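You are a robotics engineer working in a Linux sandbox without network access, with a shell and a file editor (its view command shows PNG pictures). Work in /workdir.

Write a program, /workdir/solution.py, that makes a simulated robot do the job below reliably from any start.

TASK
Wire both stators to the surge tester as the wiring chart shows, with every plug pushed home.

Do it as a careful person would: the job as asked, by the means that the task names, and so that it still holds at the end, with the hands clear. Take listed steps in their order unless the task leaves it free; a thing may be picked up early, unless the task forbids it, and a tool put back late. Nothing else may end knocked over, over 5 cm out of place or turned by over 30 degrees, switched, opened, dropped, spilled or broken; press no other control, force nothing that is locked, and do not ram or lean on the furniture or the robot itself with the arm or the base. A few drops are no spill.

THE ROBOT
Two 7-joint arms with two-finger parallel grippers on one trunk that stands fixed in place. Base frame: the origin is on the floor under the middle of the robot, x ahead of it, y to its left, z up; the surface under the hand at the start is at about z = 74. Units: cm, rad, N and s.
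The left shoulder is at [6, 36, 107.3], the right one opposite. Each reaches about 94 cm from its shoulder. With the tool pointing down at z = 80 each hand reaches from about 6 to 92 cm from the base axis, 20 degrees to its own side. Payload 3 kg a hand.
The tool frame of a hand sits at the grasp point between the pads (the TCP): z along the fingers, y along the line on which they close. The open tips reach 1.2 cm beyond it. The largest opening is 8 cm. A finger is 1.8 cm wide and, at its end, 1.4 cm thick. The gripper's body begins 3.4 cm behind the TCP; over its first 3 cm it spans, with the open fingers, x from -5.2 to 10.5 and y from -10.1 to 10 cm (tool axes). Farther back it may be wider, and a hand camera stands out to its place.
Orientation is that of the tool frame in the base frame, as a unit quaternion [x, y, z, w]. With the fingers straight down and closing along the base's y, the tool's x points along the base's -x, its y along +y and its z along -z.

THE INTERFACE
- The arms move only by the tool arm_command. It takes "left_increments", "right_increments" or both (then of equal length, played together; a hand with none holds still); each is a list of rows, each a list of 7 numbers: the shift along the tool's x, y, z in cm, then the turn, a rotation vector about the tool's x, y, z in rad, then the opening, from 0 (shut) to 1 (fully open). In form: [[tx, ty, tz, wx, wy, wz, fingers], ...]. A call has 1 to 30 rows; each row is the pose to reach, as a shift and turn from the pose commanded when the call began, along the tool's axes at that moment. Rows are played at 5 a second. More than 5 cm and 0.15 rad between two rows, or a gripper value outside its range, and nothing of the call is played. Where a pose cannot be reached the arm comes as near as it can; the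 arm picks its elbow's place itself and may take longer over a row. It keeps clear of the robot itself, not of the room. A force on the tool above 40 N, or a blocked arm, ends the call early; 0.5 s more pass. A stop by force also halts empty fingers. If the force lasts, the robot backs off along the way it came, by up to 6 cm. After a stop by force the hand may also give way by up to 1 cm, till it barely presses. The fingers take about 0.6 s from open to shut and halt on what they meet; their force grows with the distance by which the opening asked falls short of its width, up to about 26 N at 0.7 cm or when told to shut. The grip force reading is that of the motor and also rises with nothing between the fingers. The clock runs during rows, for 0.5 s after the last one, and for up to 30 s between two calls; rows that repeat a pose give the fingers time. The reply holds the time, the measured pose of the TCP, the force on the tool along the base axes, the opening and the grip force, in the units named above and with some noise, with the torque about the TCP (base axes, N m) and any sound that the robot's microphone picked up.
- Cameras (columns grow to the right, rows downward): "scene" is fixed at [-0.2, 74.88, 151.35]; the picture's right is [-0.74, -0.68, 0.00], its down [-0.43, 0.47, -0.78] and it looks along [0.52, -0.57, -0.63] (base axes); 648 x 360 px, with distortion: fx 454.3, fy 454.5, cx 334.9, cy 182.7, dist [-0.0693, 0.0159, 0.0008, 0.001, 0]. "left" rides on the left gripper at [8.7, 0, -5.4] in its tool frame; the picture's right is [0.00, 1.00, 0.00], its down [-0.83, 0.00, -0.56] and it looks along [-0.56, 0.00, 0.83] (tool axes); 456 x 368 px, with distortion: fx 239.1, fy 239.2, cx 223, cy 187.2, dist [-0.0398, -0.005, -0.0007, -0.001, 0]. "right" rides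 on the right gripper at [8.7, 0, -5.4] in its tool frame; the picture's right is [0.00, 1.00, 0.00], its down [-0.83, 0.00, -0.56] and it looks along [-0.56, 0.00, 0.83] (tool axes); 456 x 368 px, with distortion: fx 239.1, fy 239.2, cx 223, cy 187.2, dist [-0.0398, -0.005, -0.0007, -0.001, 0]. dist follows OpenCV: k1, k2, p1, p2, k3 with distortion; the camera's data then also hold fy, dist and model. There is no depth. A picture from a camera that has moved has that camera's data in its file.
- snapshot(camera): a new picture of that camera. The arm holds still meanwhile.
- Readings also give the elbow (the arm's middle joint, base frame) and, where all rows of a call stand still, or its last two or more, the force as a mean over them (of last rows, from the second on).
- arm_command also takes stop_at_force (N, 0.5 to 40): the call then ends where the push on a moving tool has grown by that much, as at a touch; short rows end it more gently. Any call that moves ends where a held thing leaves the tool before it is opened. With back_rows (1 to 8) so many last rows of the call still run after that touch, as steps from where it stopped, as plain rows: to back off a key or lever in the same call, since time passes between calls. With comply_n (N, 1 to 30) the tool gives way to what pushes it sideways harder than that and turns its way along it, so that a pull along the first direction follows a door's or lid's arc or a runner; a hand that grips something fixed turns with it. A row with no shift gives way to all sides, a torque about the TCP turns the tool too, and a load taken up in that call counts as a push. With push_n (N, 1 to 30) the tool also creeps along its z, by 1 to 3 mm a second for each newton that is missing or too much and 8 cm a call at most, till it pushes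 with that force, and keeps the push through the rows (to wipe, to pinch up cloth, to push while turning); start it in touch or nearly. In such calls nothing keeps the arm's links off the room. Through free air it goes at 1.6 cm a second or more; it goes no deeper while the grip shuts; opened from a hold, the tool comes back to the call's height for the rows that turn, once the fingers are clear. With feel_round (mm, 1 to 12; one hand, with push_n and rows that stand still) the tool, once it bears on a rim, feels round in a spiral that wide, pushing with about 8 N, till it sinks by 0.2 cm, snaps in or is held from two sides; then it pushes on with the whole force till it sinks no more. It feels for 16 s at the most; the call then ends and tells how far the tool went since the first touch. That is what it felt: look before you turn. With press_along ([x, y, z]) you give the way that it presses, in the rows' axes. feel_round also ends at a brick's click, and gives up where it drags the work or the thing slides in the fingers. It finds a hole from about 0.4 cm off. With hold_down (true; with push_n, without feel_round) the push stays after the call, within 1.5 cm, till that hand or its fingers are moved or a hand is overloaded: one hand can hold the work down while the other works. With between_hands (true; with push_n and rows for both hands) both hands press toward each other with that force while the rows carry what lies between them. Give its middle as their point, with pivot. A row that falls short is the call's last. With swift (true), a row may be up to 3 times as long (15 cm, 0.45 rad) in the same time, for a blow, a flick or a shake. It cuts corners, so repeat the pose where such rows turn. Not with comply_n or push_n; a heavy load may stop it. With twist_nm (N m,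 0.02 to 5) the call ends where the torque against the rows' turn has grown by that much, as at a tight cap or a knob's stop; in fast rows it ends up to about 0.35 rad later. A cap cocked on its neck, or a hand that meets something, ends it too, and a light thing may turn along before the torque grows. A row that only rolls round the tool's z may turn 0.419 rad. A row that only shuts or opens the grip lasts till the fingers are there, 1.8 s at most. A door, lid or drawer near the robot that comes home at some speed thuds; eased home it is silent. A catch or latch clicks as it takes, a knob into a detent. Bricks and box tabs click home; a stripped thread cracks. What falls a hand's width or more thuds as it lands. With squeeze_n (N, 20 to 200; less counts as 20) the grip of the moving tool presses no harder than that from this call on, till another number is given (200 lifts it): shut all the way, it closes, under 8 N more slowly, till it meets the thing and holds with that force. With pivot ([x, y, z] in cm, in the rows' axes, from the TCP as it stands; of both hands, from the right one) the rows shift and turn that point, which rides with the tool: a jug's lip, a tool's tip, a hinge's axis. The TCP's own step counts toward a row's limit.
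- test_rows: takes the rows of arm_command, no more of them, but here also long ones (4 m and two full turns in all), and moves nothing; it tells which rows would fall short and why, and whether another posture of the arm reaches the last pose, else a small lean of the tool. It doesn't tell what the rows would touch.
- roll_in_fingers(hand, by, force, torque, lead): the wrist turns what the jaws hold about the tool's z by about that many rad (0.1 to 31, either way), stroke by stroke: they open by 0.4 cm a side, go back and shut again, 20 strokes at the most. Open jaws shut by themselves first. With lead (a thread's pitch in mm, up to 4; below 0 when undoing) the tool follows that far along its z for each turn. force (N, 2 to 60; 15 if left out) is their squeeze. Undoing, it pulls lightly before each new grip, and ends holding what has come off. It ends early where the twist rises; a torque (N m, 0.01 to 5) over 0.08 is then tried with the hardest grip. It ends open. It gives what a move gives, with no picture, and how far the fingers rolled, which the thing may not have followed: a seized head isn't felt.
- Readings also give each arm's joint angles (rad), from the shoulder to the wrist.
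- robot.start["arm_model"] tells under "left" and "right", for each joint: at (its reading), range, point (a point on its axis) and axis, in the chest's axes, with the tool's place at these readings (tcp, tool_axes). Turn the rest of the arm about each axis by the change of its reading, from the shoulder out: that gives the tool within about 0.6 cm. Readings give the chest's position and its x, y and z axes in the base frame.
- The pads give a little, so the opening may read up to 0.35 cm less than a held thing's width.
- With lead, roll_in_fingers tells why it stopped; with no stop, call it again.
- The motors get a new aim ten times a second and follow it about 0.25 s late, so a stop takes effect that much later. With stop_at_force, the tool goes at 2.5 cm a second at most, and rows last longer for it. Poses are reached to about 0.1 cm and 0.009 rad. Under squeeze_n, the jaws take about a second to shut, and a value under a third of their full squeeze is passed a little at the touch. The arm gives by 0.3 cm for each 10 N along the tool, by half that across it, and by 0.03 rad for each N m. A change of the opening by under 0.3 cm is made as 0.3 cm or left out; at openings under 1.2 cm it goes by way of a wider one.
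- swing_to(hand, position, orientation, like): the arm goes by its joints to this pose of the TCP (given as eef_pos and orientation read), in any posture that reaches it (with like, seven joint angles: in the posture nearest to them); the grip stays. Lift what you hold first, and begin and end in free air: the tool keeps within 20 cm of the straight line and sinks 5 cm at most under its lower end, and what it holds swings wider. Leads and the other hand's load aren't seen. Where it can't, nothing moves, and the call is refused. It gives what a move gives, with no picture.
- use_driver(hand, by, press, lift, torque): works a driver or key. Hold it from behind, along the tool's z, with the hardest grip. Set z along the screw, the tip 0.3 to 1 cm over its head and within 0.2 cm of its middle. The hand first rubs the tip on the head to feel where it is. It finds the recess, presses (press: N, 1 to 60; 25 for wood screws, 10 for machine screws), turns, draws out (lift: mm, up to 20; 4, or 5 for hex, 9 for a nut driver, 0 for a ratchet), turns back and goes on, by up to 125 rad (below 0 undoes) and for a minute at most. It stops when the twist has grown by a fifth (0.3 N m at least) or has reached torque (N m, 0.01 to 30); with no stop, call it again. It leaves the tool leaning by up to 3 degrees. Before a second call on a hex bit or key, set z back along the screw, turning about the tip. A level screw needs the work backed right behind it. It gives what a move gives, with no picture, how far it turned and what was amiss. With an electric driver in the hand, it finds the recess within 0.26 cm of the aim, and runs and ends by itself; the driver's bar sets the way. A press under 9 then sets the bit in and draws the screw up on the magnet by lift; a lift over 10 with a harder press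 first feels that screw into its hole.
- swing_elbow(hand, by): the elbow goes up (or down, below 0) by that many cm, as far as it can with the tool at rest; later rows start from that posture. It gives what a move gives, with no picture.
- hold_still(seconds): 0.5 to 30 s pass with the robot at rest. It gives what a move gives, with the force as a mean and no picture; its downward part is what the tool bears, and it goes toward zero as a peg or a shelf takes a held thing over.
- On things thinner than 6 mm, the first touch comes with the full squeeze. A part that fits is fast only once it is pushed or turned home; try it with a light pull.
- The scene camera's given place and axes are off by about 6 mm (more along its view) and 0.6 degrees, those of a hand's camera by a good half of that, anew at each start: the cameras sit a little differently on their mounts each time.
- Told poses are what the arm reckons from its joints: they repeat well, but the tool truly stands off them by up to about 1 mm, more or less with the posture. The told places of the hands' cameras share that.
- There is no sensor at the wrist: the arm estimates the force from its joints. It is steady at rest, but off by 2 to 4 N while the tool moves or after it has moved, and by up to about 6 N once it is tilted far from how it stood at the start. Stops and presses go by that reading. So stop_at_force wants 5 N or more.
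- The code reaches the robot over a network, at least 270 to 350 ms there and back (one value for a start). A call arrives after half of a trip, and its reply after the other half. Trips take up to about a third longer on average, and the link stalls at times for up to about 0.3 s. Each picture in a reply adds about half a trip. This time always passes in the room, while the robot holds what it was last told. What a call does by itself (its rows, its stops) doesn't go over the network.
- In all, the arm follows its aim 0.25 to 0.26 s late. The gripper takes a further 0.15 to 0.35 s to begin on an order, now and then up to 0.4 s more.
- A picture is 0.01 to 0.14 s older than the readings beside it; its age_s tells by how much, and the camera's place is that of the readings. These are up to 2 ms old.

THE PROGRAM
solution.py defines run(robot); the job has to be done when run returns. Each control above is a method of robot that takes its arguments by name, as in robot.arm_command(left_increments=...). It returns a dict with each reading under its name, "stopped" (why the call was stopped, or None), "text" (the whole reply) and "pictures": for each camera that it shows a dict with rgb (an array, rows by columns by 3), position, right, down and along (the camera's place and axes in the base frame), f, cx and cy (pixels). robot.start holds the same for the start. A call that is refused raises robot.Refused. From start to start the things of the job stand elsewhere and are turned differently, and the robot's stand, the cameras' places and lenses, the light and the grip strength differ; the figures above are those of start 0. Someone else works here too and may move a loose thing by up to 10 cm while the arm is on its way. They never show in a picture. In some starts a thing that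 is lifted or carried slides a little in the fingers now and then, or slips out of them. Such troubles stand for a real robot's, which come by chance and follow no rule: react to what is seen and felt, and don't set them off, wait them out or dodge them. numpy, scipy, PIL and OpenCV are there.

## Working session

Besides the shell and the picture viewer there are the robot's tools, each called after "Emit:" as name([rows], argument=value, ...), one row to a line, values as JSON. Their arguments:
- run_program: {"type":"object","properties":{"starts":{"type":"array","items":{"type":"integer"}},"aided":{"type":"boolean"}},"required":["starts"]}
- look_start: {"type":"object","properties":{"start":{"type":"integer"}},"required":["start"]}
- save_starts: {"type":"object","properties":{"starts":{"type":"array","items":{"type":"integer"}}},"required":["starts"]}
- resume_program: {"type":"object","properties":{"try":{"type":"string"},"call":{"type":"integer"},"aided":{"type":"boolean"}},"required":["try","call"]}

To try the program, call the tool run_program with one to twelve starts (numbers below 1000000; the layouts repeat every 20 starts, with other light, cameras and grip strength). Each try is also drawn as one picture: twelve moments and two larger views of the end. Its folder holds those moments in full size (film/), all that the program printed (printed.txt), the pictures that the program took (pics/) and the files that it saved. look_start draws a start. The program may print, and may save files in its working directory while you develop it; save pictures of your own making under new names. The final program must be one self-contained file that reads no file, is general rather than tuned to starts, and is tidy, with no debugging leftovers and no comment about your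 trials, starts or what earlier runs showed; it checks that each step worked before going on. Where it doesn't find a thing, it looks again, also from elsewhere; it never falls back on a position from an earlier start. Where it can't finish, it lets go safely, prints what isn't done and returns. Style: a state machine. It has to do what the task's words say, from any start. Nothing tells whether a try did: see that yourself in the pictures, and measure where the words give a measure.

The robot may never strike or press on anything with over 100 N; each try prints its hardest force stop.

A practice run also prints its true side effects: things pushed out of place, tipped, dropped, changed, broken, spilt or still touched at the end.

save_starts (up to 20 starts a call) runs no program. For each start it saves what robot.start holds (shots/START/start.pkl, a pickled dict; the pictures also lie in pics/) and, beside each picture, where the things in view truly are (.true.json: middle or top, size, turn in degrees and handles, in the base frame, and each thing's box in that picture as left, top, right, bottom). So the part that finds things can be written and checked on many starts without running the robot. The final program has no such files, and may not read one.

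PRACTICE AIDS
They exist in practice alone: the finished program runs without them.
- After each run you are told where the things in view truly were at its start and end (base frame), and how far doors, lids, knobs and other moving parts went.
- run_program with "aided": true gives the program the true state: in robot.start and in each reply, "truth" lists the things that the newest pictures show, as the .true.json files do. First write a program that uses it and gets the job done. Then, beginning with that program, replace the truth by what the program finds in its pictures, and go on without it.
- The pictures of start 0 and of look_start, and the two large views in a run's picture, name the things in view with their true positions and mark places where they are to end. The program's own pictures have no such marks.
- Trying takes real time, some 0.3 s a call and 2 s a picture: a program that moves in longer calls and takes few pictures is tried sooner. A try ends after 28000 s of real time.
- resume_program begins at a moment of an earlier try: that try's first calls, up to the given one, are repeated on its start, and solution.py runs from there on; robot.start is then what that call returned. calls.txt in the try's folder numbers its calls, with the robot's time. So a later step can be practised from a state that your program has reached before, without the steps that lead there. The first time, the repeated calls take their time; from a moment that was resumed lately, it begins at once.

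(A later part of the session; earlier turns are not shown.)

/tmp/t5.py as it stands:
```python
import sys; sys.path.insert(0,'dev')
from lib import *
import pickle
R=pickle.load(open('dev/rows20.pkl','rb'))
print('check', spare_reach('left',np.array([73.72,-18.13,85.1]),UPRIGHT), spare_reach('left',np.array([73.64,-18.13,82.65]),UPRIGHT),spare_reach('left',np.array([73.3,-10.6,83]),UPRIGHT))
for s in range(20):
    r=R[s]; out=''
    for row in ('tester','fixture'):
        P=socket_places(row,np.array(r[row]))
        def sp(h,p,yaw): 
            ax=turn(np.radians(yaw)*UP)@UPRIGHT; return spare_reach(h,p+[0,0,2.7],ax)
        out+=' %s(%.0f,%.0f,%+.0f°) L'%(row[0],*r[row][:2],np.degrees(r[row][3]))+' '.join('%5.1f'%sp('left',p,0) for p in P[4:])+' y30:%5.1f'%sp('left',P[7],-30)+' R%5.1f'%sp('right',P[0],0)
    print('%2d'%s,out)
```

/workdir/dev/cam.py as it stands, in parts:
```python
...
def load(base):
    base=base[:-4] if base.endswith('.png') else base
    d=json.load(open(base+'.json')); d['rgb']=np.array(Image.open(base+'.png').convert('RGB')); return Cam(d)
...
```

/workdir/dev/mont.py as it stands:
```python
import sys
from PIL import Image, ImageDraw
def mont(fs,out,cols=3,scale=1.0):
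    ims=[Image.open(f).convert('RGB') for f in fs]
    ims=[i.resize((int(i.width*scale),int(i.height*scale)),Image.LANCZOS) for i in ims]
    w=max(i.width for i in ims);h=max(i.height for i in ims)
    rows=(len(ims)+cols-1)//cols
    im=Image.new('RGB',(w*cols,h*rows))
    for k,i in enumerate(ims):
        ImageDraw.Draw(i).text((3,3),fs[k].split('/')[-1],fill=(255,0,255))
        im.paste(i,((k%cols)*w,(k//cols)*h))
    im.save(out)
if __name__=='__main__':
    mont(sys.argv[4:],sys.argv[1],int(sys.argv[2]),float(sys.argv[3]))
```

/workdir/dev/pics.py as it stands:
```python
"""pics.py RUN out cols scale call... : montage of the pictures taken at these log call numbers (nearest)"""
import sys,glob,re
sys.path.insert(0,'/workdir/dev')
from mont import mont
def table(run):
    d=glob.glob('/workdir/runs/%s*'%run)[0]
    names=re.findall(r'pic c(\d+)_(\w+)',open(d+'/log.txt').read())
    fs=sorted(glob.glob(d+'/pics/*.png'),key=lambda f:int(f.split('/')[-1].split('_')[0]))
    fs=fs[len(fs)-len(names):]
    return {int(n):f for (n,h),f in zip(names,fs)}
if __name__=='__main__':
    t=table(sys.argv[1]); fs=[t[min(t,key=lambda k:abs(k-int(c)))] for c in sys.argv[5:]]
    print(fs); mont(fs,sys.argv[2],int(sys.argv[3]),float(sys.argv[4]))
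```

```bash
cd /workdir; python3 -c "
import pickle; R=pickle.load(open('dev/rows20.pkl','rb')); print(R[0])"; sed -i "s/r=R\[s\];/r=dict(zip(('tester','fixture'),R[s][:2]));/" /tmp/t5.py; python3 /tmp/t5.py
```

```text
(array([59.00572044,  0.24929052, 79.        ,  0.        ]), array([ 5.08298472e+01, -8.12239003e-01,  8.00000000e+01,  1.30899694e-02]))
check -0.2578255024287728 -0.45271429678838615 4.635718182618007
 0  t(59,0,+0°) L 21.0  18.6  16.0  13.3 y30: 15.0 R 12.9 f(51,-1,+1°) L 26.0  23.2  20.3  17.3 y30: 19.4 R 18.8
 1  t(59,-10,-1°) L 14.2  11.5   8.6   5.7 y30:  7.8 R 19.6 f(51,-8,-1°) L 20.1  17.2  14.2  11.0 y30: 13.4 R 24.2
 2  t(59,-6,+1°) L 17.0  14.4  11.6   8.7 y30: 10.7 R 17.5 f(51,-5,-1°) L 23.0  20.1  17.1  14.1 y30: 16.4 R 22.1
 3  t(64,-16,-1°) L  7.0   4.3   1.4  -1.5 y30:  0.6 R 19.5 f(56,-16,-4°) L 11.7   8.8   5.9   2.9 y30:  5.3 R 25.4
 4  t(64,0,-1°) L 17.0  14.8  12.4   9.9 y30: 11.5 R  9.4 f(55,-0,-1°) L 23.3  20.8  18.1  15.3 y30: 17.2 R 15.5
 5  t(69,-0,-3°) L 13.3  11.2   9.1   6.8 y30:  8.3 R  5.9 f(61,0,-1°) L 19.7  17.3  14.8  12.1 y30: 13.9 R 11.4
 6  t(58,1,-1°) L 22.3  19.9  17.4  14.7 y30: 16.5 R 13.4 f(49,2,-2°) L 29.2  26.6  23.9  21.0 y30: 23.1 R 16.6
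 7  t(68,4,+2°) L 15.7  13.6  11.4   9.0 y30: 10.3 R  3.8 f(60,4,+2°) L 22.6  20.3  17.8  15.2 y30: 16.7 R  9.3
 8  t(58,0,-2°) L 21.7  19.4  16.9  14.2 y30: 16.0 R 13.2 f(50,1,+0°) L 27.6  24.9  22.1  19.1 y30: 21.2 R 17.7
 9  t(74,-5,+2°) L  6.2   3.8   1.4  -1.2 y30:  0.3 R  5.8 f(65,-5,-1°) L 12.6  10.2   7.6   5.0 y30:  6.7 R 11.5
10  t(54,0,-2°) L 25.1  22.6  19.9  17.2 y30: 19.1 R 16.1 f(45,1,+3°) L 30.9  27.9  24.8  21.5 y30: 23.8 R 21.4
11  t(74,-5,-2°) L  5.7   3.6   1.3  -1.0 y30:  0.5 R  5.0 f(65,-5,+0°) L 12.8  10.3   7.7   5.0 y30:  6.8 R 11.9
12  t(62,-0,+2°) L 18.1  15.6  13.1  10.4 y30: 12.1 R 11.4 f(54,2,+4°) L 26.0  23.2  20.4  17.5 y30: 19.3 R 15.1
13  t(59,-5,-2°) L 17.5  15.0  12.4   9.6 y30: 11.6 R 16.0 f(51,-5,-1°) L 23.1  20.2  17.2  14.1 y30: 16.5 R 22.1
14  t(69,0,-3°) L 12.9  10.9   8.8   6.5 y30:  7.9 R  5.0 f(61,-0,-1°) L 19.0  16.7  14.1  11.5 y30: 13.2 R 11.6
15  t(69,-10,+0°) L  6.7   4.2   1.6  -1.1 y30:  0.7 R 12.3 f(60,-10,+0°) L 12.8  10.0   7.2   4.3 y30:  6.4 R 19.0
16  t(64,-11,+2°) L 10.0   7.3   4.5   1.6 y30:  3.6 R 16.8 f(56,-10,-2°) L 15.6  12.9  10.0   7.0 y30:  9.3 R 22.0
17  t(69,-11,+2°) L  6.2   3.6   0.9  -1.9 y30: -0.1 R 13.6 f(60,-10,+0°) L 12.6   9.8   7.0   4.0 y30:  6.1 R 18.9
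18  t(59,-5,-2°) L 17.6  15.1  12.4   9.7 y30: 11.7 R 16.7 f(50,-5,-1°) L 23.5  20.7  17.7  14.7 y30: 17.0 R 21.7
19  t(64,-6,-1°) L 13.4  10.9   8.3   5.5 y30:  7.4 R 14.0 f(56,-7,+0°) L 18.1  15.3  12.4   9.4 y30: 11.6 R 19.8
```

```bash
cd /workdir; for d in runs/00[1-5]*; do echo -n "$(basename $d):$(ls $d/pics/*.png 2>/dev/null| wc -l) "; done; echo; python3 dev/pics.py 016_start5 /tmp/a.png 2 2.0 547 550; awk '$1>=545 && $1<=551' runs/016_start5/log.txt | cut -c1-150
```

```text
002_start0:13 003_start0:15 004_start0:19 005_start0:6 005_start1:6 005_start10:6 005_start11:6 005_start2:6 005_start3:6 005_start4:6 005_start5:6 005_start6:6 005_start7:6 005_start8:6 005_start9:6 
['/workdir/runs/016_start5/pics/603_left.png', '/workdir/runs/016_start5/pics/606_left.png']
545 1094 STATE choose_lead None
547 1098    pic c547_left
548 1098    pic c548_right
548 1098    unbroken left yellow 0.05
548 1098    unbroken left green 0.0
548 1098 STATE pick_up (3, 5, 'yellow') left back 0.3 cost 0.2 [75.28 22.67 75.56] z [ 0.08 -0.19 -0.98]
550 1103    pic c550_left
```

View /tmp/a.png

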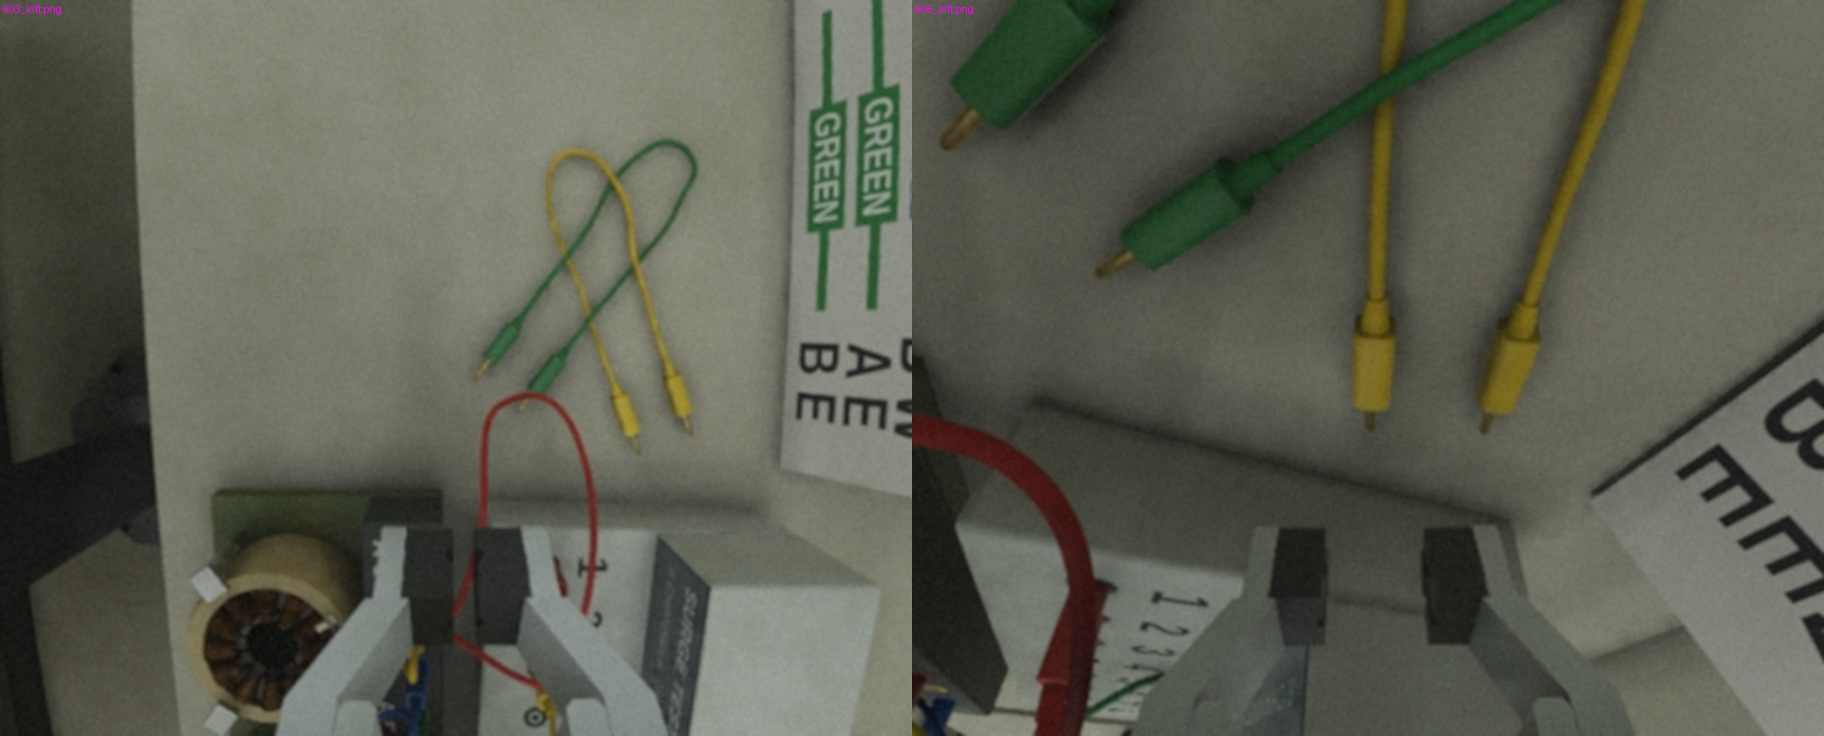

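```bash
cd /workdir; wc -l dev/parts/*.py dev/*.py; cat dev/parts/10_head.py dev/parts/20_camera.py dev/parts/60_arms.py
```

```text
   45 dev/parts/10_head.py
   59 dev/parts/20_camera.py
   88 dev/parts/30_sockets.py
   80 dev/parts/35_chart.py
  242 dev/parts/40_plugs.py
  103 dev/parts/50_grasps.py
  135 dev/parts/60_arms.py
  467 dev/parts/70_job.py
   61 dev/base.py
   13 dev/build.py
   34 dev/cam.py
   99 dev/debug.py
   61 dev/exp1.py
   68 dev/exp2.py
   67 dev/exp3.py
   57 dev/exp4.py
   18 dev/kin.py
   21 dev/lib.py
   14 dev/mont.py
   13 dev/pics.py
 1745 total
"""Wire two stators to the surge tester as the wiring chart shows."""
import cv2
import numpy as np
from scipy import ndimage
from scipy.optimize import least_squares
from scipy.spatial.transform import Rotation

UP = np.array([0.0, 0.0, 1.0])
HANDS = ("left", "right")
SIDE = {"left": 1, "right": -1}
OTHER = {"left": "right", "right": "left"}
COLOURS = ("red", "yellow", "blue", "green")

TABLE_Z = 74.0
# Sockets from left to right: their names, their places along the row and the row's height over the table.
SOCKETS = {"tester": tuple("12345678"), "fixture": ("AU", "AV", "AW", "AE", "BU", "BV", "BW", "BE")}
ALONG_ROW = {"tester": 3.8 * (3.5 - np.arange(8)),
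             "fixture": np.array([13.9, 10.1, 6.3, 2.5, -2.5, -6.3, -10.1, -13.9])}
ROW_HEIGHT = {"tester": 5.0, "fixture": 6.0}
RING_RADII = {"tester": (0.47, 0.85), "fixture": (0.46, 0.9)}


def unit(v):
    v = np.asarray(v, float)
    return v / np.linalg.norm(v)


def turn(vector):
    return Rotation.from_rotvec(vector).as_matrix()


def heading(angle):
    return np.array([np.cos(angle), np.sin(angle), 0.0])


def pointing(yaw, lean=0.0):
    """Tool axes with the fingers down. The camera looks toward the heading yaw and is raised by lean (degrees)."""
    return Rotation.from_euler("ZY", [yaw, lean], degrees=True).as_matrix() @ np.diag([-1.0, 1.0, -1.0])


def axes_along(z, x):
    """Axes with the given z, and with their x as near as can be to the given one."""
    z = unit(z)
    x = unit(np.asarray(x, float) - z * (z @ x))
    return np.column_stack([x, np.cross(z, x), z])


# ---------------------------------------------------------------- cameras

class View:
    """A picture with its camera. mount_error is the camera's shift and turn on its mount, in its own axes."""

    def __init__(self, picture, hand=None, mount_error=np.zeros(6)):
        self.hand = hand
        self.rgb = np.asarray(picture["rgb"], np.float32)
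        u, _, vt = np.linalg.svd(np.column_stack([picture["right"], picture["down"], picture["along"]]))
        self.told = np.array(picture["position"], float), u @ vt
        self.focal = np.array([picture["f"], picture.get("fy", picture["f"])])
        self.centre = np.array([picture["cx"], picture["cy"]])
        self.dist = np.array(picture.get("dist", np.zeros(5)), float)
        self.correct(mount_error)

    def correct(self, mount_error):
        position, axes = self.told
        self.position, self.axes = position + axes @ mount_error[:3], axes @ turn(mount_error[3:])

    def project(self, points):
        """Pixels of points in the base frame; points out of the field of view go far outside the picture."""
        local = (np.asarray(points, float) - self.position) @ self.axes
        depth = np.maximum(local[..., 2], 1e-3)
        x, y = local[..., 0] / depth, local[..., 1] / depth
        r2 = np.minimum(x * x + y * y, 2.5)
        k1, k2, p1, p2, k3 = self.dist
        gain = 1 + r2 * (k1 + r2 * (k2 + r2 * k3))
        u = x * gain + 2 * p1 * x * y + p2 * (r2 + 2 * x * x)
        v = y * gain + p1 * (r2 + 2 * y * y) + 2 * p2 * x * y
        return np.clip(np.stack([u, v], -1) * self.focal + self.centre, -5000, 5000)

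    def ray(self, pixels):
        pixels = np.asarray(pixels, float)
        matrix = np.array([[self.focal[0], 0, self.centre[0]], [0, self.focal[1], self.centre[1]], [0, 0, 1]])
        flat = cv2.undistortPoints(pixels.reshape(-1, 1, 2), matrix, self.dist).reshape(-1, 2)
        rays = np.c_[flat, np.ones(len(flat))] @ self.axes.T
        return (rays / np.linalg.norm(rays, axis=1)[:, None]).reshape(pixels.shape[:-1] + (3,))

    def at_height(self, pixels, z):
        rays = self.ray(pixels)
        return self.position + rays * ((z - self.position[2]) / rays[..., 2])[..., None]

    def sees(self, points, margin=3):
        pixels = self.project(points)
        return np.all((pixels > margin) & (pixels < np.array(self.rgb.shape[1::-1]) - 1 - margin), axis=-1)

    def sample(self, points, image=None):
        """The picture's values at a two-dimensional array of points."""
        pixels = self.project(points).astype(np.float32)
        return cv2.remap(self.rgb if image is None else image, pixels[..., 0], pixels[..., 1], cv2.INTER_LINEAR)


def level_grid(centre, half_x, half_y, step):
    """Points of a level rectangle, indexed by x, then y."""
    nx, ny = int(round(half_x / step)), int(round(half_y / step))
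    x, y = np.meshgrid(np.arange(-nx, nx + 1) * step, np.arange(-ny, ny + 1) * step, indexing="ij")
    return np.asarray(centre, float) + np.stack([x, y, np.zeros_like(x)], -1)


# ---------------------------------------------------------------- arms

ARM_STIFFNESS = 25.0


def split_yaw(hand, axes):
    """The tool's yaw, counted so that it doesn't pass the end of the wrist's range, and the rest of its turn."""
    yaw = np.arctan2(-axes[0, 1], axes[1, 1])
    middle = -SIDE[hand] * np.radians(55)
    yaw = middle + (yaw - middle + np.pi) % (2 * np.pi) - np.pi
    return yaw, turn(-yaw * UP) @ axes


def between(hand, start, end, part):
    """The pose that lies this part of the way from one pose to another."""
    (yaw0, rest0), (yaw1, rest1) = split_yaw(hand, start[1]), split_yaw(hand, end[1])
    if angle_between(start[1], end[1]) < 1.75 and abs(yaw1 - yaw0) < np.pi:
        yaw0, rest0, yaw1, rest1 = 0, start[1], 0, end[1]
    rest = rest0 @ turn(part * Rotation.from_matrix(rest0.T @ rest1).as_rotvec())
    return start[0] + part * (end[0] - start[0]), turn((yaw0 + part * (yaw1 - yaw0)) * UP) @ rest


def angle_between(axes, other):
    return Rotation.from_matrix(axes.T @ other).magnitude()


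class Interrupted(Exception):
    """A move ended early: the hand met something, or what it held has left it."""


class Arms:
    """Both arms and their cameras."""

    def __init__(self, robot):
        self.robot, self.reading = robot, robot.start
        self.opening = {hand: robot.start[f"{hand}_gripper_width"] for hand in HANDS}
        self.mount_error = {hand: np.zeros(6) for hand in HANDS}

    def pose(self, hand):
        return (np.array(self.reading[f"{hand}_eef_pos"]),
                Rotation.from_quat(self.reading[f"{hand}_orientation"]).as_matrix())

    def force(self, hand):
        return np.array(self.reading[f"{hand}_contact_force"])

    def width(self, hand):
        return self.reading[f"{hand}_gripper_width"]

    def look(self, hand):
        return View(self.robot.snapshot(camera=hand)["pictures"][hand], hand, self.mount_error[hand])

    def row(self, hand, pose):
        position, axes = self.pose(hand)
        return [*((pose[0] - position) @ axes), *Rotation.from_matrix(axes.T @ pose[1]).as_rotvec(),
                float(np.clip(self.opening[hand] / 8, 0, 1))]

    def move(self, step=4.5, guard=None, **paths):
        """Lead one hand or both through lists of poses, leg by leg in step. A push of guard newtons interrupts it."""
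        last, track = {hand: self.pose(hand) for hand in paths}, []
        for leg in range(max(map(len, paths.values()))):
            goal = {hand: path[min(leg, len(path) - 1)] for hand, path in paths.items()}
            count = max(self.rows_needed(hand, last[hand], goal[hand], step) for hand in paths)
            track += [{hand: between(hand, last[hand], goal[hand], (k + 1) / count) for hand in paths}
                      for k in range(count)]
            last = goal
        track += track[-1:] * (2 if step > 0.6 else 0)
        while track:
            rows = {hand: np.array([self.row(hand, poses[hand]) for poses in track[:30]]) for hand in paths}
            steps = np.array([np.diff(r[:, :6], axis=0, prepend=0) for r in rows.values()])
            if self.too_long(steps[:, 0]).any():
                track.insert(0, {hand: between(hand, self.pose(hand), track[0][hand], 0.5) for hand in paths})
                continue
            count = int(np.argmax(np.r_[self.too_long(steps).any(0), True]))
            self.play({hand: r[:count] for hand, r in rows.items()}, guard)
            track = track[count:]

    @staticmethod
    def too_long(steps):
        return (np.linalg.norm(steps[..., :3], axis=-1) > 4.9) | (np.linalg.norm(steps[..., 3:], axis=-1) > 0.148)

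    @staticmethod
    def rows_needed(hand, start, end, step):
        turning = angle_between(start[1], between(hand, start, end, 0.1)[1]) * 10
        return max(1, int(np.ceil(max(np.linalg.norm(end[0] - start[0]) / step, turning / 0.12))))

    def play(self, rows, guard=None, **manner):
        order = {f"{hand}_increments": np.asarray(r).tolist() for hand, r in rows.items()}
        self.reading = self.robot.arm_command(**order, **manner, **({"stop_at_force": guard} if guard else {}))
        if self.reading["stopped"]:
            raise Interrupted(self.reading["stopped"])

    def creep(self, hand, path, force, step=0.5):
        """Lead a hand slowly through poses. Tells whether it got through without meeting that much force."""
        try:
            self.move(step, force, **{hand: path})
        except Interrupted:
            return False
        return True

    def shift(self, hand, by, step=0.3, guard=None):
        """Move a hand's aim by a short way in the base frame, whatever presses on the hand."""
        count = int(np.clip(np.ceil(np.linalg.norm(by) / step), 1, 30))
        local = by @ self.pose(hand)[1]
        self.play({hand: [[*(local * (k + 1) / count), 0, 0, 0, self.opening[hand] / 8] for k in range(count)]}, guard)

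    def feel(self, hand, by, force, step=0.2):
        """Shift a hand slowly until the push on it has grown by a force. Tells whether it did."""
        try:
            self.shift(hand, by, step, force)
        except Interrupted:
            return True
        return False

    def press(self, hand, force, seconds=1.6, rocking=None):
        """Press straight down with a force, giving way to the sides or else rocking through a list of shifts."""
        axes = self.pose(hand)[1]
        shifts = np.zeros((round(5 * seconds), 3)) if rocking is None else rocking @ axes
        self.play({hand: [[*shift, 0, 0, 0, self.opening[hand] / 8] for shift in shifts]},
                  push_n=force, press_along=(-UP @ axes).tolist(), **({"comply_n": 3} if rocking is None else {}))

    def ease(self, hand):
        """Take the hand's aim back up by as much as the arm gives under its push."""
        self.shift(hand, max(self.force(hand)[2], 0) / ARM_STIFFNESS * UP)

    def grip(self, hand, opening):
        self.opening[hand] = opening
        self.shift(hand, np.zeros(3))

    def wait(self, seconds):
        self.reading = self.robot.hold_still(seconds=seconds)

    def heard(self, sound):
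        return sound in self.reading["text"].partition("heard:")[2]
```

```bash
cd /workdir; cat dev/parts/70_job.py | head -520
```

```text
# ---------------------------------------------------------------- the job

LEAN = 26
UPRIGHT = pointing(180, LEAN)
# Where a hand holds a plug for plugging in, in the tool's axes.
HELD = Plug([-0.1, 0, 1.0], UPRIGHT.T @ axes_along(-UP, heading(0)))
HAND_OVER = np.array([58.0, 0.0, 100.3])
LEAD_DROP = 39.0
HOVER = np.array([-0.8, 0.0, 2.2])
HOME_DEPTH = 1.8
ROCKING = np.outer(np.interp(np.arange(1, 19), (0, 5, 14, 18), (0, -0.3, 0.24, 0)), heading(0))


class GiveUp(Exception):
    """The job can't go on."""


def plugging_pose(held, tip):
    """The tool's pose that stands a held plug upright with its tip at a place."""
    axes = turn(np.cross(UPRIGHT @ held.axis, -UP)) @ UPRIGHT
    return tip - axes @ held.tip, axes


class Job:
    """The state machine: each state is a method that returns the next one."""

    def __init__(self, robot):
        self.arms = Arms(robot)
        self.rows, self.white = {}, {}
        self.chart, self.to_do = None, []
        self.filled = {}
        self.link, self.grasp = None, None
        self.held = {}
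        self.failures = 0

    def run(self, state):
        while state:
            try:
                state = state()
            except Interrupted as reason:
                self.note_failure(reason)
                state = self.take_stock

    def note_failure(self, reason):
        self.failures += 1
        if self.failures > 8:
            raise GiveUp(str(reason))

    # ------------------------------------------------------------ what is known

    @property
    def colour(self):
        return self.link[2]

    @property
    def ends(self):
        return [("tester", self.link[0]), ("fixture", self.link[1])]

    def socket(self, hand, end):
        return socket_places(end[0], self.rows[hand][end[0]])[end[1]]

    def beside(self, hand, offset):
        """A place counted from the middle of the tester's row, with y toward the hand's own side."""
        return np.r_[self.rows[hand]["tester"][:2], 0] + np.multiply(offset, (1, SIDE[hand], 1))

    def over_leads(self, hand):
        return self.beside(hand, (-6, 24, 100)), pointing(-90 * SIDE[hand], 28)

    def obstacles(self, hand):
        return Obstacles(self.rows[hand], self.chart, self.filled)

    def holds(self, hand):
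        return self.arms.opening[hand] == 0 and self.arms.width(hand) > 0.15

    def share(self, view):
        return colour_share(view.rgb, self.white[view.hand], self.colour)

    # ------------------------------------------------------------ getting to know the bench

    def survey(self):
        for hand in HANDS:
            self.arms.opening[hand] = 8
            self.arms.move(**{OTHER[hand]: [(np.array([46, -42 * SIDE[hand], 112]), pointing(90 * SIDE[hand], 28))]})
            self.measure_rows(hand)
        return self.study_chart

    def measure_rows(self, hand):
        """Find both rows of sockets with a hand's camera, and from several sides learn how the camera sits."""
        side = SIDE[hand]
        for place in ((52, -3, 104), (60, -10, 104), (46, 8, 106), (64, 10, 108), (46, -16, 106)):
            self.arms.move(**{hand: [(np.array(place, float), pointing(-170 * side, 30))]})
            view = self.arms.look(hand)
            found = {row: search_row(view, row) for row in SOCKETS}
            if min(fit for _, fit in found.values()) > 0.74:
                break
        else:
            raise GiveUp("the sockets were not found")
        rows = {row: pose for row, (pose, _) in found.items()}
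        middle, sightings = (rows["tester"][:3] + rows["fixture"][:3]) / 2 * (1, 1, 0), []
        stations = [None, ((-5, 7, 89), 180, 30), ((-5, -7, 89), 180, 30), ((-3, 0, 95), 135, 52), ((0, 3, 94), 80, 10),
                    ((0, 0, 93), 25, 10)]
        for station in stations:
            if station:
                offset, yaw, lean = station
                self.arms.move(**{hand: [(middle + np.multiply(offset, (1, side, 1)), pointing(-yaw * side, lean))]})
                view = self.arms.look(hand)
            sightings += [(view, row, find_rings(view, row, rows[row], 1.1)) for row in SOCKETS]
            self.arms.mount_error[hand], rows, misfit = calibrate(sightings, rows)
        if misfit > 0.6 or sum(len(rings) for _, _, rings in sightings) < 30:
            raise GiveUp("the sockets could not be measured")
        self.rows[hand], self.white[hand] = rows, white_level(sightings[0][0], rows["tester"])
        self.arms.move(**{hand: [(middle + (0, 8 * side, 104), pointing(-60 * side, 20))]})

    def study_chart(self):
        for offset, lean in (((-2, 33, 106), 68), ((0, 27, 104), 76), ((-6, 38, 112), 60), ((0, -25, 112), 60)):
            self.arms.move(left=[(self.beside("left", offset), pointing(180, lean))], right=[self.over_leads("right")])
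            view = self.arms.look("left")
            self.chart, fit = find_chart(view, self.white["left"])
            wiring = fit > 0.45 and read_chart(view, self.white["left"], self.chart)
            if wiring:
                self.to_do = wiring
                return self.choose_lead
        raise GiveUp("the chart could not be read")

    # ------------------------------------------------------------ taking a lead from the table

    def take_stock(self):
        """Choose the next step by what the hands still hold."""
        self.held = {hand: plug for hand, plug in self.held.items() if self.holds(hand)}
        if self.grasp and not self.holds(self.grasp.hand):
            self.grasp = None
        holding = len(self.held) + bool(self.grasp)
        if self.link and any(end in self.filled for end in self.ends):
            return self.plug_in if holding else self.unplug
        if holding == 2:
            return self.hand_over if self.grasp else self.bring_down
        return self.hang_up if holding else self.choose_lead

    def lying_plugs(self, view, colour, centre, half):
        obstacles = self.obstacles(view.hand)
        return [plug for plug in find_lying(view, self.white[view.hand], colour, centre, half)
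                if not obstacles.hides(plug.middle, view)]

    def best_grasp(self, view, colour, plugs):
        grasps = [plan_grasp(view.hand, view, self.white[view.hand], colour, plug, self.obstacles(view.hand)) for plug in plugs]
        return min(filter(None, grasps), key=lambda grasp: grasp.cost, default=None)

    def choose_lead(self):
        if not self.to_do:
            return self.inspect
        self.arms.opening = {hand: 0.5 for hand in HANDS}
        self.arms.move(**{hand: [self.over_leads(hand)] for hand in HANDS})
        views = [self.arms.look(hand) for hand in HANDS]
        options = []
        for view in views:
            for colour in {link[2] for link in self.to_do}:
                rank, link = next((k, link) for k, link in enumerate(self.to_do) if link[2] == colour)
                plugs = self.lying_plugs(view, colour, view.at_height(view.centre, TABLE_Z), 32)
                plain = unbroken(view, self.white[view.hand], colour, *plugs[:2]) if len(plugs) > 1 else 0.0
                grasp = self.best_grasp(view, colour, plugs)
                if grasp:
                    options.append((rank + 0.3 * grasp.cost + 40 * max(0.15 - plain, 0), link, grasp))
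        if not options:
            raise GiveUp("no lead was found")
        _, self.link, grasp = min(options, key=lambda option: option[0])
        return lambda: self.pick_up(grasp)

    def pick_up(self, grasp):
        hand = grasp.hand
        self.arms.opening[hand] = grasp.opening
        position, axes = grasp.pose
        self.arms.move(**{hand: [(np.r_[position[:2], 94], axes), (position + 6 * UP, axes)]})
        view = self.arms.look(hand)
        grasp = self.best_grasp(view, self.colour, self.lying_plugs(view, self.colour, grasp.plug.middle, 4))
        if grasp:
            position, axes = grasp.pose
            self.arms.opening[hand] = grasp.opening
            self.arms.move(step=2, **{hand: [(position + 5 * UP, axes), (position + UP, axes)]})
            self.arms.creep(hand, [grasp.pose], 10, 0.3)
            self.arms.grip(hand, 0)
            if self.holds(hand):
                self.grasp = grasp
                return self.hang_up
            self.arms.grip(hand, grasp.opening)
        self.note_failure("a lead could not be picked up")
        self.arms.move(**{hand: [(np.r_[position[:2], 94], axes)]})
        return self.choose_lead

    # ------------------------------------------------------------ getting both plugs upright into the hands

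    @staticmethod
    def watching(hand, place):
        return place + (-13, 3 * SIDE[hand], 3), pointing(180, 60)

    def hang_up(self):
        """Raise the held end of the lead until the other plug hangs free in front of the other hand."""
        holder = self.grasp.hand if self.grasp else next(iter(self.held))
        taker, side = OTHER[holder], SIDE[holder]
        position, axes = self.arms.pose(holder)
        self.arms.opening[taker] = 7
        if self.grasp:
            top = HAND_OVER + (0, 2 * side, LEAD_DROP - self.grasp.back)
            outward = np.r_[min(position[0], 70), position[1], 0] + 4 * axes[:, 0] * (1, 1, 0)
            path = [(top, pointing(-90 * side, -80))]
            if position[2] < 110:
                path[:0] = [(position + 8 * UP, axes), (outward + 102 * UP, axes), (outward + 122 * UP, pointing(-90 * side, -40))]
            near = HAND_OVER + (0, side, 0)
        else:
            path = [(np.r_[position[:2], max(position[2], 112)], axes), (HAND_OVER + (0, 2 * side, 31), UPRIGHT)]
            near = HAND_OVER + UP
        waiting = HAND_OVER + (-15, -22 * side, 9), pointing(160 * side, 45)
        self.arms.move(step=3.2, **{holder: path, taker: [waiting]})
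        return lambda: self.take_hanging(taker, near)

    def watch(self, hand, near):
        """The hanging plug, seen from two sides once it has stopped swinging. None if it doesn't show."""
        white, side = self.white[hand], SIDE[hand]
        for place in (near, near + (-4, 0, 8), near + (4, -8 * side, 0), near + (-4, 8 * side, -3)):
            self.arms.move(**{hand: [self.watching(hand, place)]})
            last, missed = None, 0
            while missed < 8 and self.holds(OTHER[hand]):
                view = self.arms.look(hand)
                plug = find_hanging(view, white, self.colour, place, 12)
                if plug and last and np.linalg.norm(view.project(plug.middle) - view.project(last.middle)) < 2.5:
                    self.arms.move(step=3, **{hand: [(plug.middle + (-8, 7 * side, -1), pointing(180 - 25 * side, 50))]})
                    closer = self.arms.look(hand)
                    second = find_hanging(closer, white, self.colour, plug.middle, 5)
                    plug = second and locate([view, closer], white, self.colour, [plug, second])
                    if plug and plug.support > 0.8 - 0.05 * missed:
                        return plug
                    self.arms.move(**{hand: [self.watching(hand, place)]})
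                missed += 1 if plug or last else 4
                self.arms.wait(0.5 + 0.3 * missed)
                last = plug
        return None

    def take_hanging(self, hand, near):
        """Take the hanging plug upright, coming from the hand's own side so that the cord passes inside its camera."""
        plug = self.watch(hand, near)
        if plug is None:
            raise Interrupted("the hanging plug was not seen")
        level = turn(np.cross(plug.axis, -UP)) @ plug.axes
        facing = turn(((np.arctan2(level[1, 0], level[0, 0]) + np.pi / 4) % (np.pi / 2) - np.pi / 4) * UP)
        tilt = np.degrees(np.arctan2(plug.axis @ facing[:, 0], -plug.axis[2]))
        bent_back = tilt < -6
        pitch = 8 if bent_back else max(tilt, -2)
        aside = np.clip(1.2 - 4 * SIDE[hand] * plug.axis @ facing[:, 1], 0.5, 2)
        sag = min(2 * (plug.axis @ facing[:, 1]) ** 2, 0.5)

        def at(x, y, z=0, more_pitch=0):
            axes = facing @ pointing(180, LEAN + pitch + more_pitch)
            return plug.middle - axes @ HELD.middle + facing @ (x, y * SIDE[hand], z - sag), axes

        self.arms.move(step=3, **{hand: [at(-3.7, 7), at(-3, aside + 0.3), at(0, aside)]})
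        for _ in range(3):
            seen = find_hanging(self.arms.look(hand), self.white[hand], self.colour, plug.middle, 5, plug.axes)
            error = (seen.middle - plug.middle) @ facing * (1, 1, 0) if seen else np.zeros(3)
            plug = Plug(plug.middle + facing @ error, plug.axes)
            if abs(error[0]) > 0.25 or abs(error[1]) > 1.5:
                self.arms.move(step=1, **{hand: [at(0, aside)]})
            self.arms.grip(hand, 0)
            if bent_back and self.holds(hand):
                self.arms.move(**{hand: [at(0, aside, 0, min(22 - tilt, 42))]})
                self.arms.grip(hand, 7)
                self.note_failure("the cord was bent")
                return lambda: self.take_hanging(hand, plug.middle)
            held = self.holds(hand) and self.measure_held(self.arms.look(hand), HELD)
            if held and self.sits_well(hand, held):
                self.held[hand] = held
                return self.take_stock
            askew = self.arms.width(hand) > 1.21
            self.arms.grip(hand, 7)
            if askew or not held:
                break
            gripped = held.carried_by(*self.arms.pose(hand))
            plug.middle = gripped.middle - aside * SIDE[hand] * facing[:, 1] + sag * UP
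            pitch = max(np.degrees(np.arctan2(gripped.axis @ facing[:, 0], -gripped.axis[2])), -2)
            self.arms.move(step=1, **{hand: [at(0, aside)]})
        self.note_failure("the hanging plug could not be gripped")
        self.arms.move(step=3, **{hand: [at(-3, aside), at(-4, 5), at(-11, 5, 1)]})
        return lambda: self.take_hanging(hand, plug.middle)

    def sits_well(self, hand, held):
        """Whether a plug lies flat between the pads, near enough to where it is wanted."""
        off = held.middle - HELD.middle
        return (1.02 < self.arms.width(hand) <= 1.21 and abs(off[0]) < 0.45 and -0.35 < off[2] < 0.5
                and held.axis @ HELD.axis > np.cos(np.radians(7)))

    def measure_held(self, view, guess, tip_height=None):
        """The plug between a hand's fingers, in the tool's axes. None if it doesn't show.

        tip_height is where the pin's tip is known to be, from a touch."""
        pose, share = self.arms.pose(view.hand), self.share(view)
        fits = []
        for slide, pivot in ((0, 0), (-0.6, 0), (0.6, 0), (0, -0.15), (0, 0.15), (0, -0.3), (0, 0.3)):
            axis = turn([0, pivot, 0]) @ (guess.axis * (1, 0, 1))
            start = Plug(guess.middle * (1, 0, 1) + slide * axis, axes_along(axis, (1, 0, 0))).carried_by(*pose)
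            if tip_height is not None:
                start.middle += (tip_height - start.tip[2]) * UP
            fits.append(fit_plug([view], [share], start, [0.6, 0.06, 0.6 if tip_height is None else 0.002, 0.015, 0.15, 0.15]))
        plug = max(fits, key=lambda fit: fit.support)
        return plug.seen_from(*pose) if plug.support > 0.45 else None

    def hand_over(self):
        """The hand that picked the lead up brings its end beneath the other hand and lets it hang."""
        giver, holder = self.grasp.hand, OTHER[self.grasp.hand]
        side, back = SIDE[giver], self.grasp.back

        def at(x, y, z):
            return HAND_OVER + (x, y * side, z)

        raised, lowered = self.arms.pose(giver)[1], pointing(180, 72)
        rolling = axes_along([0.45, -0.5 * side, -0.74], [1, side, 0])
        self.arms.move(step=3, **{
            holder: [(place, UPRIGHT) for place in (at(-4, -5, 10), at(-5, -6, 17), at(-3, -7, 20), at(0, -7, 22), at(0, -5, 25), at(0, -2, 31))],
            giver: [(at(0, 9, 33 - back), raised), (at(0, 13, 20), raised), (at(-2, 13, 14), raised),
                    (at(-6, 10, 11 + back / 2), rolling), (at(-7, 6, 8 + back), lowered), (at(-5, 4, 4 + back), lowered)]})
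        self.arms.grip(giver, 7)
        self.grasp = None
        return lambda: self.take_hanging(giver, at(0, 1, 1))

    # ------------------------------------------------------------ plugging in

    def bring_down(self):
        """Bring the two hands, each with its plug, side by side."""
        lower, upper = sorted(HANDS, key=lambda hand: self.arms.pose(hand)[0][2])
        if self.arms.pose(upper)[0][2] > 115:
            self.arms.move(step=3, **{hand: [(HAND_OVER + (0, 8.5 * SIDE[hand], z), UPRIGHT)] for hand, z in ((lower, 2), (upper, 18))})
            self.arms.move(step=0.5, guard=8, **{hand: [(HAND_OVER + (0, 12.5 * SIDE[hand], z), UPRIGHT)] for hand, z in ((lower, 6), (upper, 8))})
        return self.plug_in

    def plug_in(self):
        free = [end for end in self.ends if end not in self.filled]
        end = free[0]
        if len(free) == 2:
            tester, fixture = (self.socket("left", end) for end in self.ends)
            hand = "left" if tester[1] > fixture[1] else "right"
            other, socket = OTHER[hand], self.socket(hand, end)
            self.arms.move(step=3.5, **{hand: [plugging_pose(self.held[hand], socket + 14 * UP), plugging_pose(self.held[hand], socket + HOVER)],
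                                        other: [plugging_pose(self.held[other], socket + (0, 23 * SIDE[other], 14)),
                                                plugging_pose(self.held[other], socket + (-2, 23 * SIDE[other], 10))]})
        else:
            hand = next(iter(self.held))
            socket = self.socket(hand, end)
            self.arms.move(step=3, **{hand: [plugging_pose(self.held[hand], socket + 10 * UP), plugging_pose(self.held[hand], socket + HOVER)]})
        if not self.push_home(hand, end):
            raise GiveUp("a plug would not go in")
        self.filled[end] = self.colour
        self.arms.grip(hand, 2.4)
        del self.held[hand]
        position, axes = self.arms.pose(hand)
        self.arms.move(step=3, **{hand: [(position - 4 * axes[:, 2], axes), (position + (-8, 3 * SIDE[hand], 16), axes),
                                         (position + (-10, 24 * SIDE[hand], 24), axes)]})
        if len(free) == 2:
            return self.take_stock
        self.to_do.remove(self.link)
        self.link, self.failures = None, 0
        return self.choose_lead

    def sight_socket(self, view, end):
        """A socket's place, put right by the empty rings that show around it."""
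        row, pose = end[0], self.rows[view.hand][end[0]]
        places = socket_places(row, pose)
        rings = {k: pixel for k, pixel in find_rings(view, row, pose, 0.4, 0.85).items() if (row, k) not in self.filled}
        errors = [view.at_height(pixel, pose[2]) - places[k] for k, pixel in rings.items()]
        return places[end[1]] + (np.median(errors, axis=0) if errors else 0)

    def tip(self, hand):
        return self.held[hand].carried_by(*self.arms.pose(hand)).tip

    def aim(self, hand, place):
        """Stand the held plug upright with its tip over a place, as nearly as the arm can."""
        for _ in range(3):
            self.arms.move(step=1, **{hand: [plugging_pose(self.held[hand], place)]})
            if np.linalg.norm((self.tip(hand) - place)[:2]) < 0.06:
                break

    def survey_socket(self, hand, end):
        """From just over a socket: its place, and the points round it at which cords show."""
        view = self.arms.look(hand)
        socket = self.sight_socket(view, end)
        return socket, cords_around(view, self.white[hand], socket, ring_tint(*end))

    def touch_deck(self, hand, socket, cords):
        """Learn how the plug sits in the fingers by touching the deck with its pin, at a free spot by the socket."""
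        spots = [socket + 1.4 * heading(angle) for angle in np.radians([0, 35, -35, 70, -70, 180, 145, -145])]
        spots.sort(key=lambda spot: -min(distance_to(cords, spot), 0.7))
        rises = []
        for spot in (spots[0], next(spot for spot in spots if np.linalg.norm(spot - spots[0]) > 1.5)):
            if rises:
                self.arms.shift(hand, UP, 0.5)
            self.arms.move(step=1, **{hand: [plugging_pose(self.held[hand], spot + max(1.0, self.tip(hand)[2] - spot[2] - 1) * UP)]})
            if not self.arms.feel(hand, -2.6 * UP, 6, 0.14):
                raise Interrupted("the pin didn't meet the deck")
            rises.append(self.tip(hand)[2] - socket[2])
            if rises[-1] < 0.22:
                break
        held = self.held[hand]
        slid = Plug(held.middle + min(rises) * held.axis, held.axes)
        seen = self.measure_held(self.arms.look(hand), slid, socket[2] + rises[-1] - min(rises))
        likely = seen and np.linalg.norm(seen.tip - slid.tip) < 0.35
        self.held[hand] = seen if seen and seen.support > (0.55 if likely else 0.72) else slid
        self.arms.shift(hand, 0.9 * UP, 0.5)

    def sweep(self, hand, end, socket, reach):
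        """Push the cords off a socket by leading the pin round it, just over the deck."""
        row, index = end
        facing = turn(self.rows[hand][row][3] * UP)
        left, right = (1.25 if (row, index + step) in self.filled else min(reach, 2.2) for step in (-1, 1))
        angles = np.radians(np.arange(0, 451, 30))
        ring = np.c_[np.cos(angles) * np.where(np.cos(angles) > 0, reach, 1.9),
                     np.sin(angles) * np.where(np.sin(angles) > 0, left, right), 0 * angles] @ facing.T
        self.aim(hand, socket + 0.7 * UP)
        self.aim(hand, socket + 0.14 * UP)
        self.arms.creep(hand, [plugging_pose(self.held[hand], socket + way + 0.14 * UP) for way in (*ring, ring[-1] / 3)], 9, 0.55)
        self.arms.shift(hand, 0.6 * UP, 0.5)

    def insert(self, hand, place):
        """Lower the pin at a place and push. Tells how deep it went and whether it snapped in."""
        self.aim(hand, place + 0.6 * UP)
        self.arms.feel(hand, -1.9 * UP, 7, 0.14)
        self.arms.press(hand, 12, 1.2)
        snapped, depth = self.arms.heard("snap"), place[2] - self.tip(hand)[2]
        for stroke in range(4 if depth > 0.5 else 0):
            self.arms.press(hand, 23, rocking=ROCKING if stroke in (1, 2) and not snapped else None)
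            last, depth = depth, place[2] - self.tip(hand)[2]
            snapped |= self.arms.heard("snap")
            if depth - last < 0.05 and (snapped or stroke):
                break
        self.arms.ease(hand)
        return depth, snapped

    def push_home(self, hand, end):
        """Put the held plug into the socket beneath it and push it home. Tells whether that worked."""
        misses, reach = iter(((0, 0), (-0.22, 0), (0.22, 0), (0, 0.2), (0, -0.2), (-0.42, 0), (0.42, 0), (0, 0))), 0
        miss = (0, 0)
        for attempt in range(8):
            socket, cords = self.survey_socket(hand, end)
            self.touch_deck(hand, socket, cords)
            if reach or distance_to(cords, socket) < 1.25:
                self.sweep(hand, end, socket, max(reach, 2))
            depth, snapped = self.insert(hand, socket + (*miss, 0))
            if snapped and depth > HOME_DEPTH - 0.12:
                return True
            self.arms.shift(hand, (depth + 1.6) * UP, 0.5)
            self.arms.move(step=1, **{hand: [plugging_pose(self.held[hand], socket + HOVER)]})
            if depth > 0.5:
                reach = min(max(reach + 1, 2.5), 4.5)
            else:
                miss = next(misses)
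        return False

    def unplug(self):
        raise GiveUp("a plug was lost")

    def inspect(self):
        return None


def run(robot):
    job = Job(robot)
    try:
        job.run(job.survey)
    except GiveUp as reason:
        print("Not done:", reason)
```

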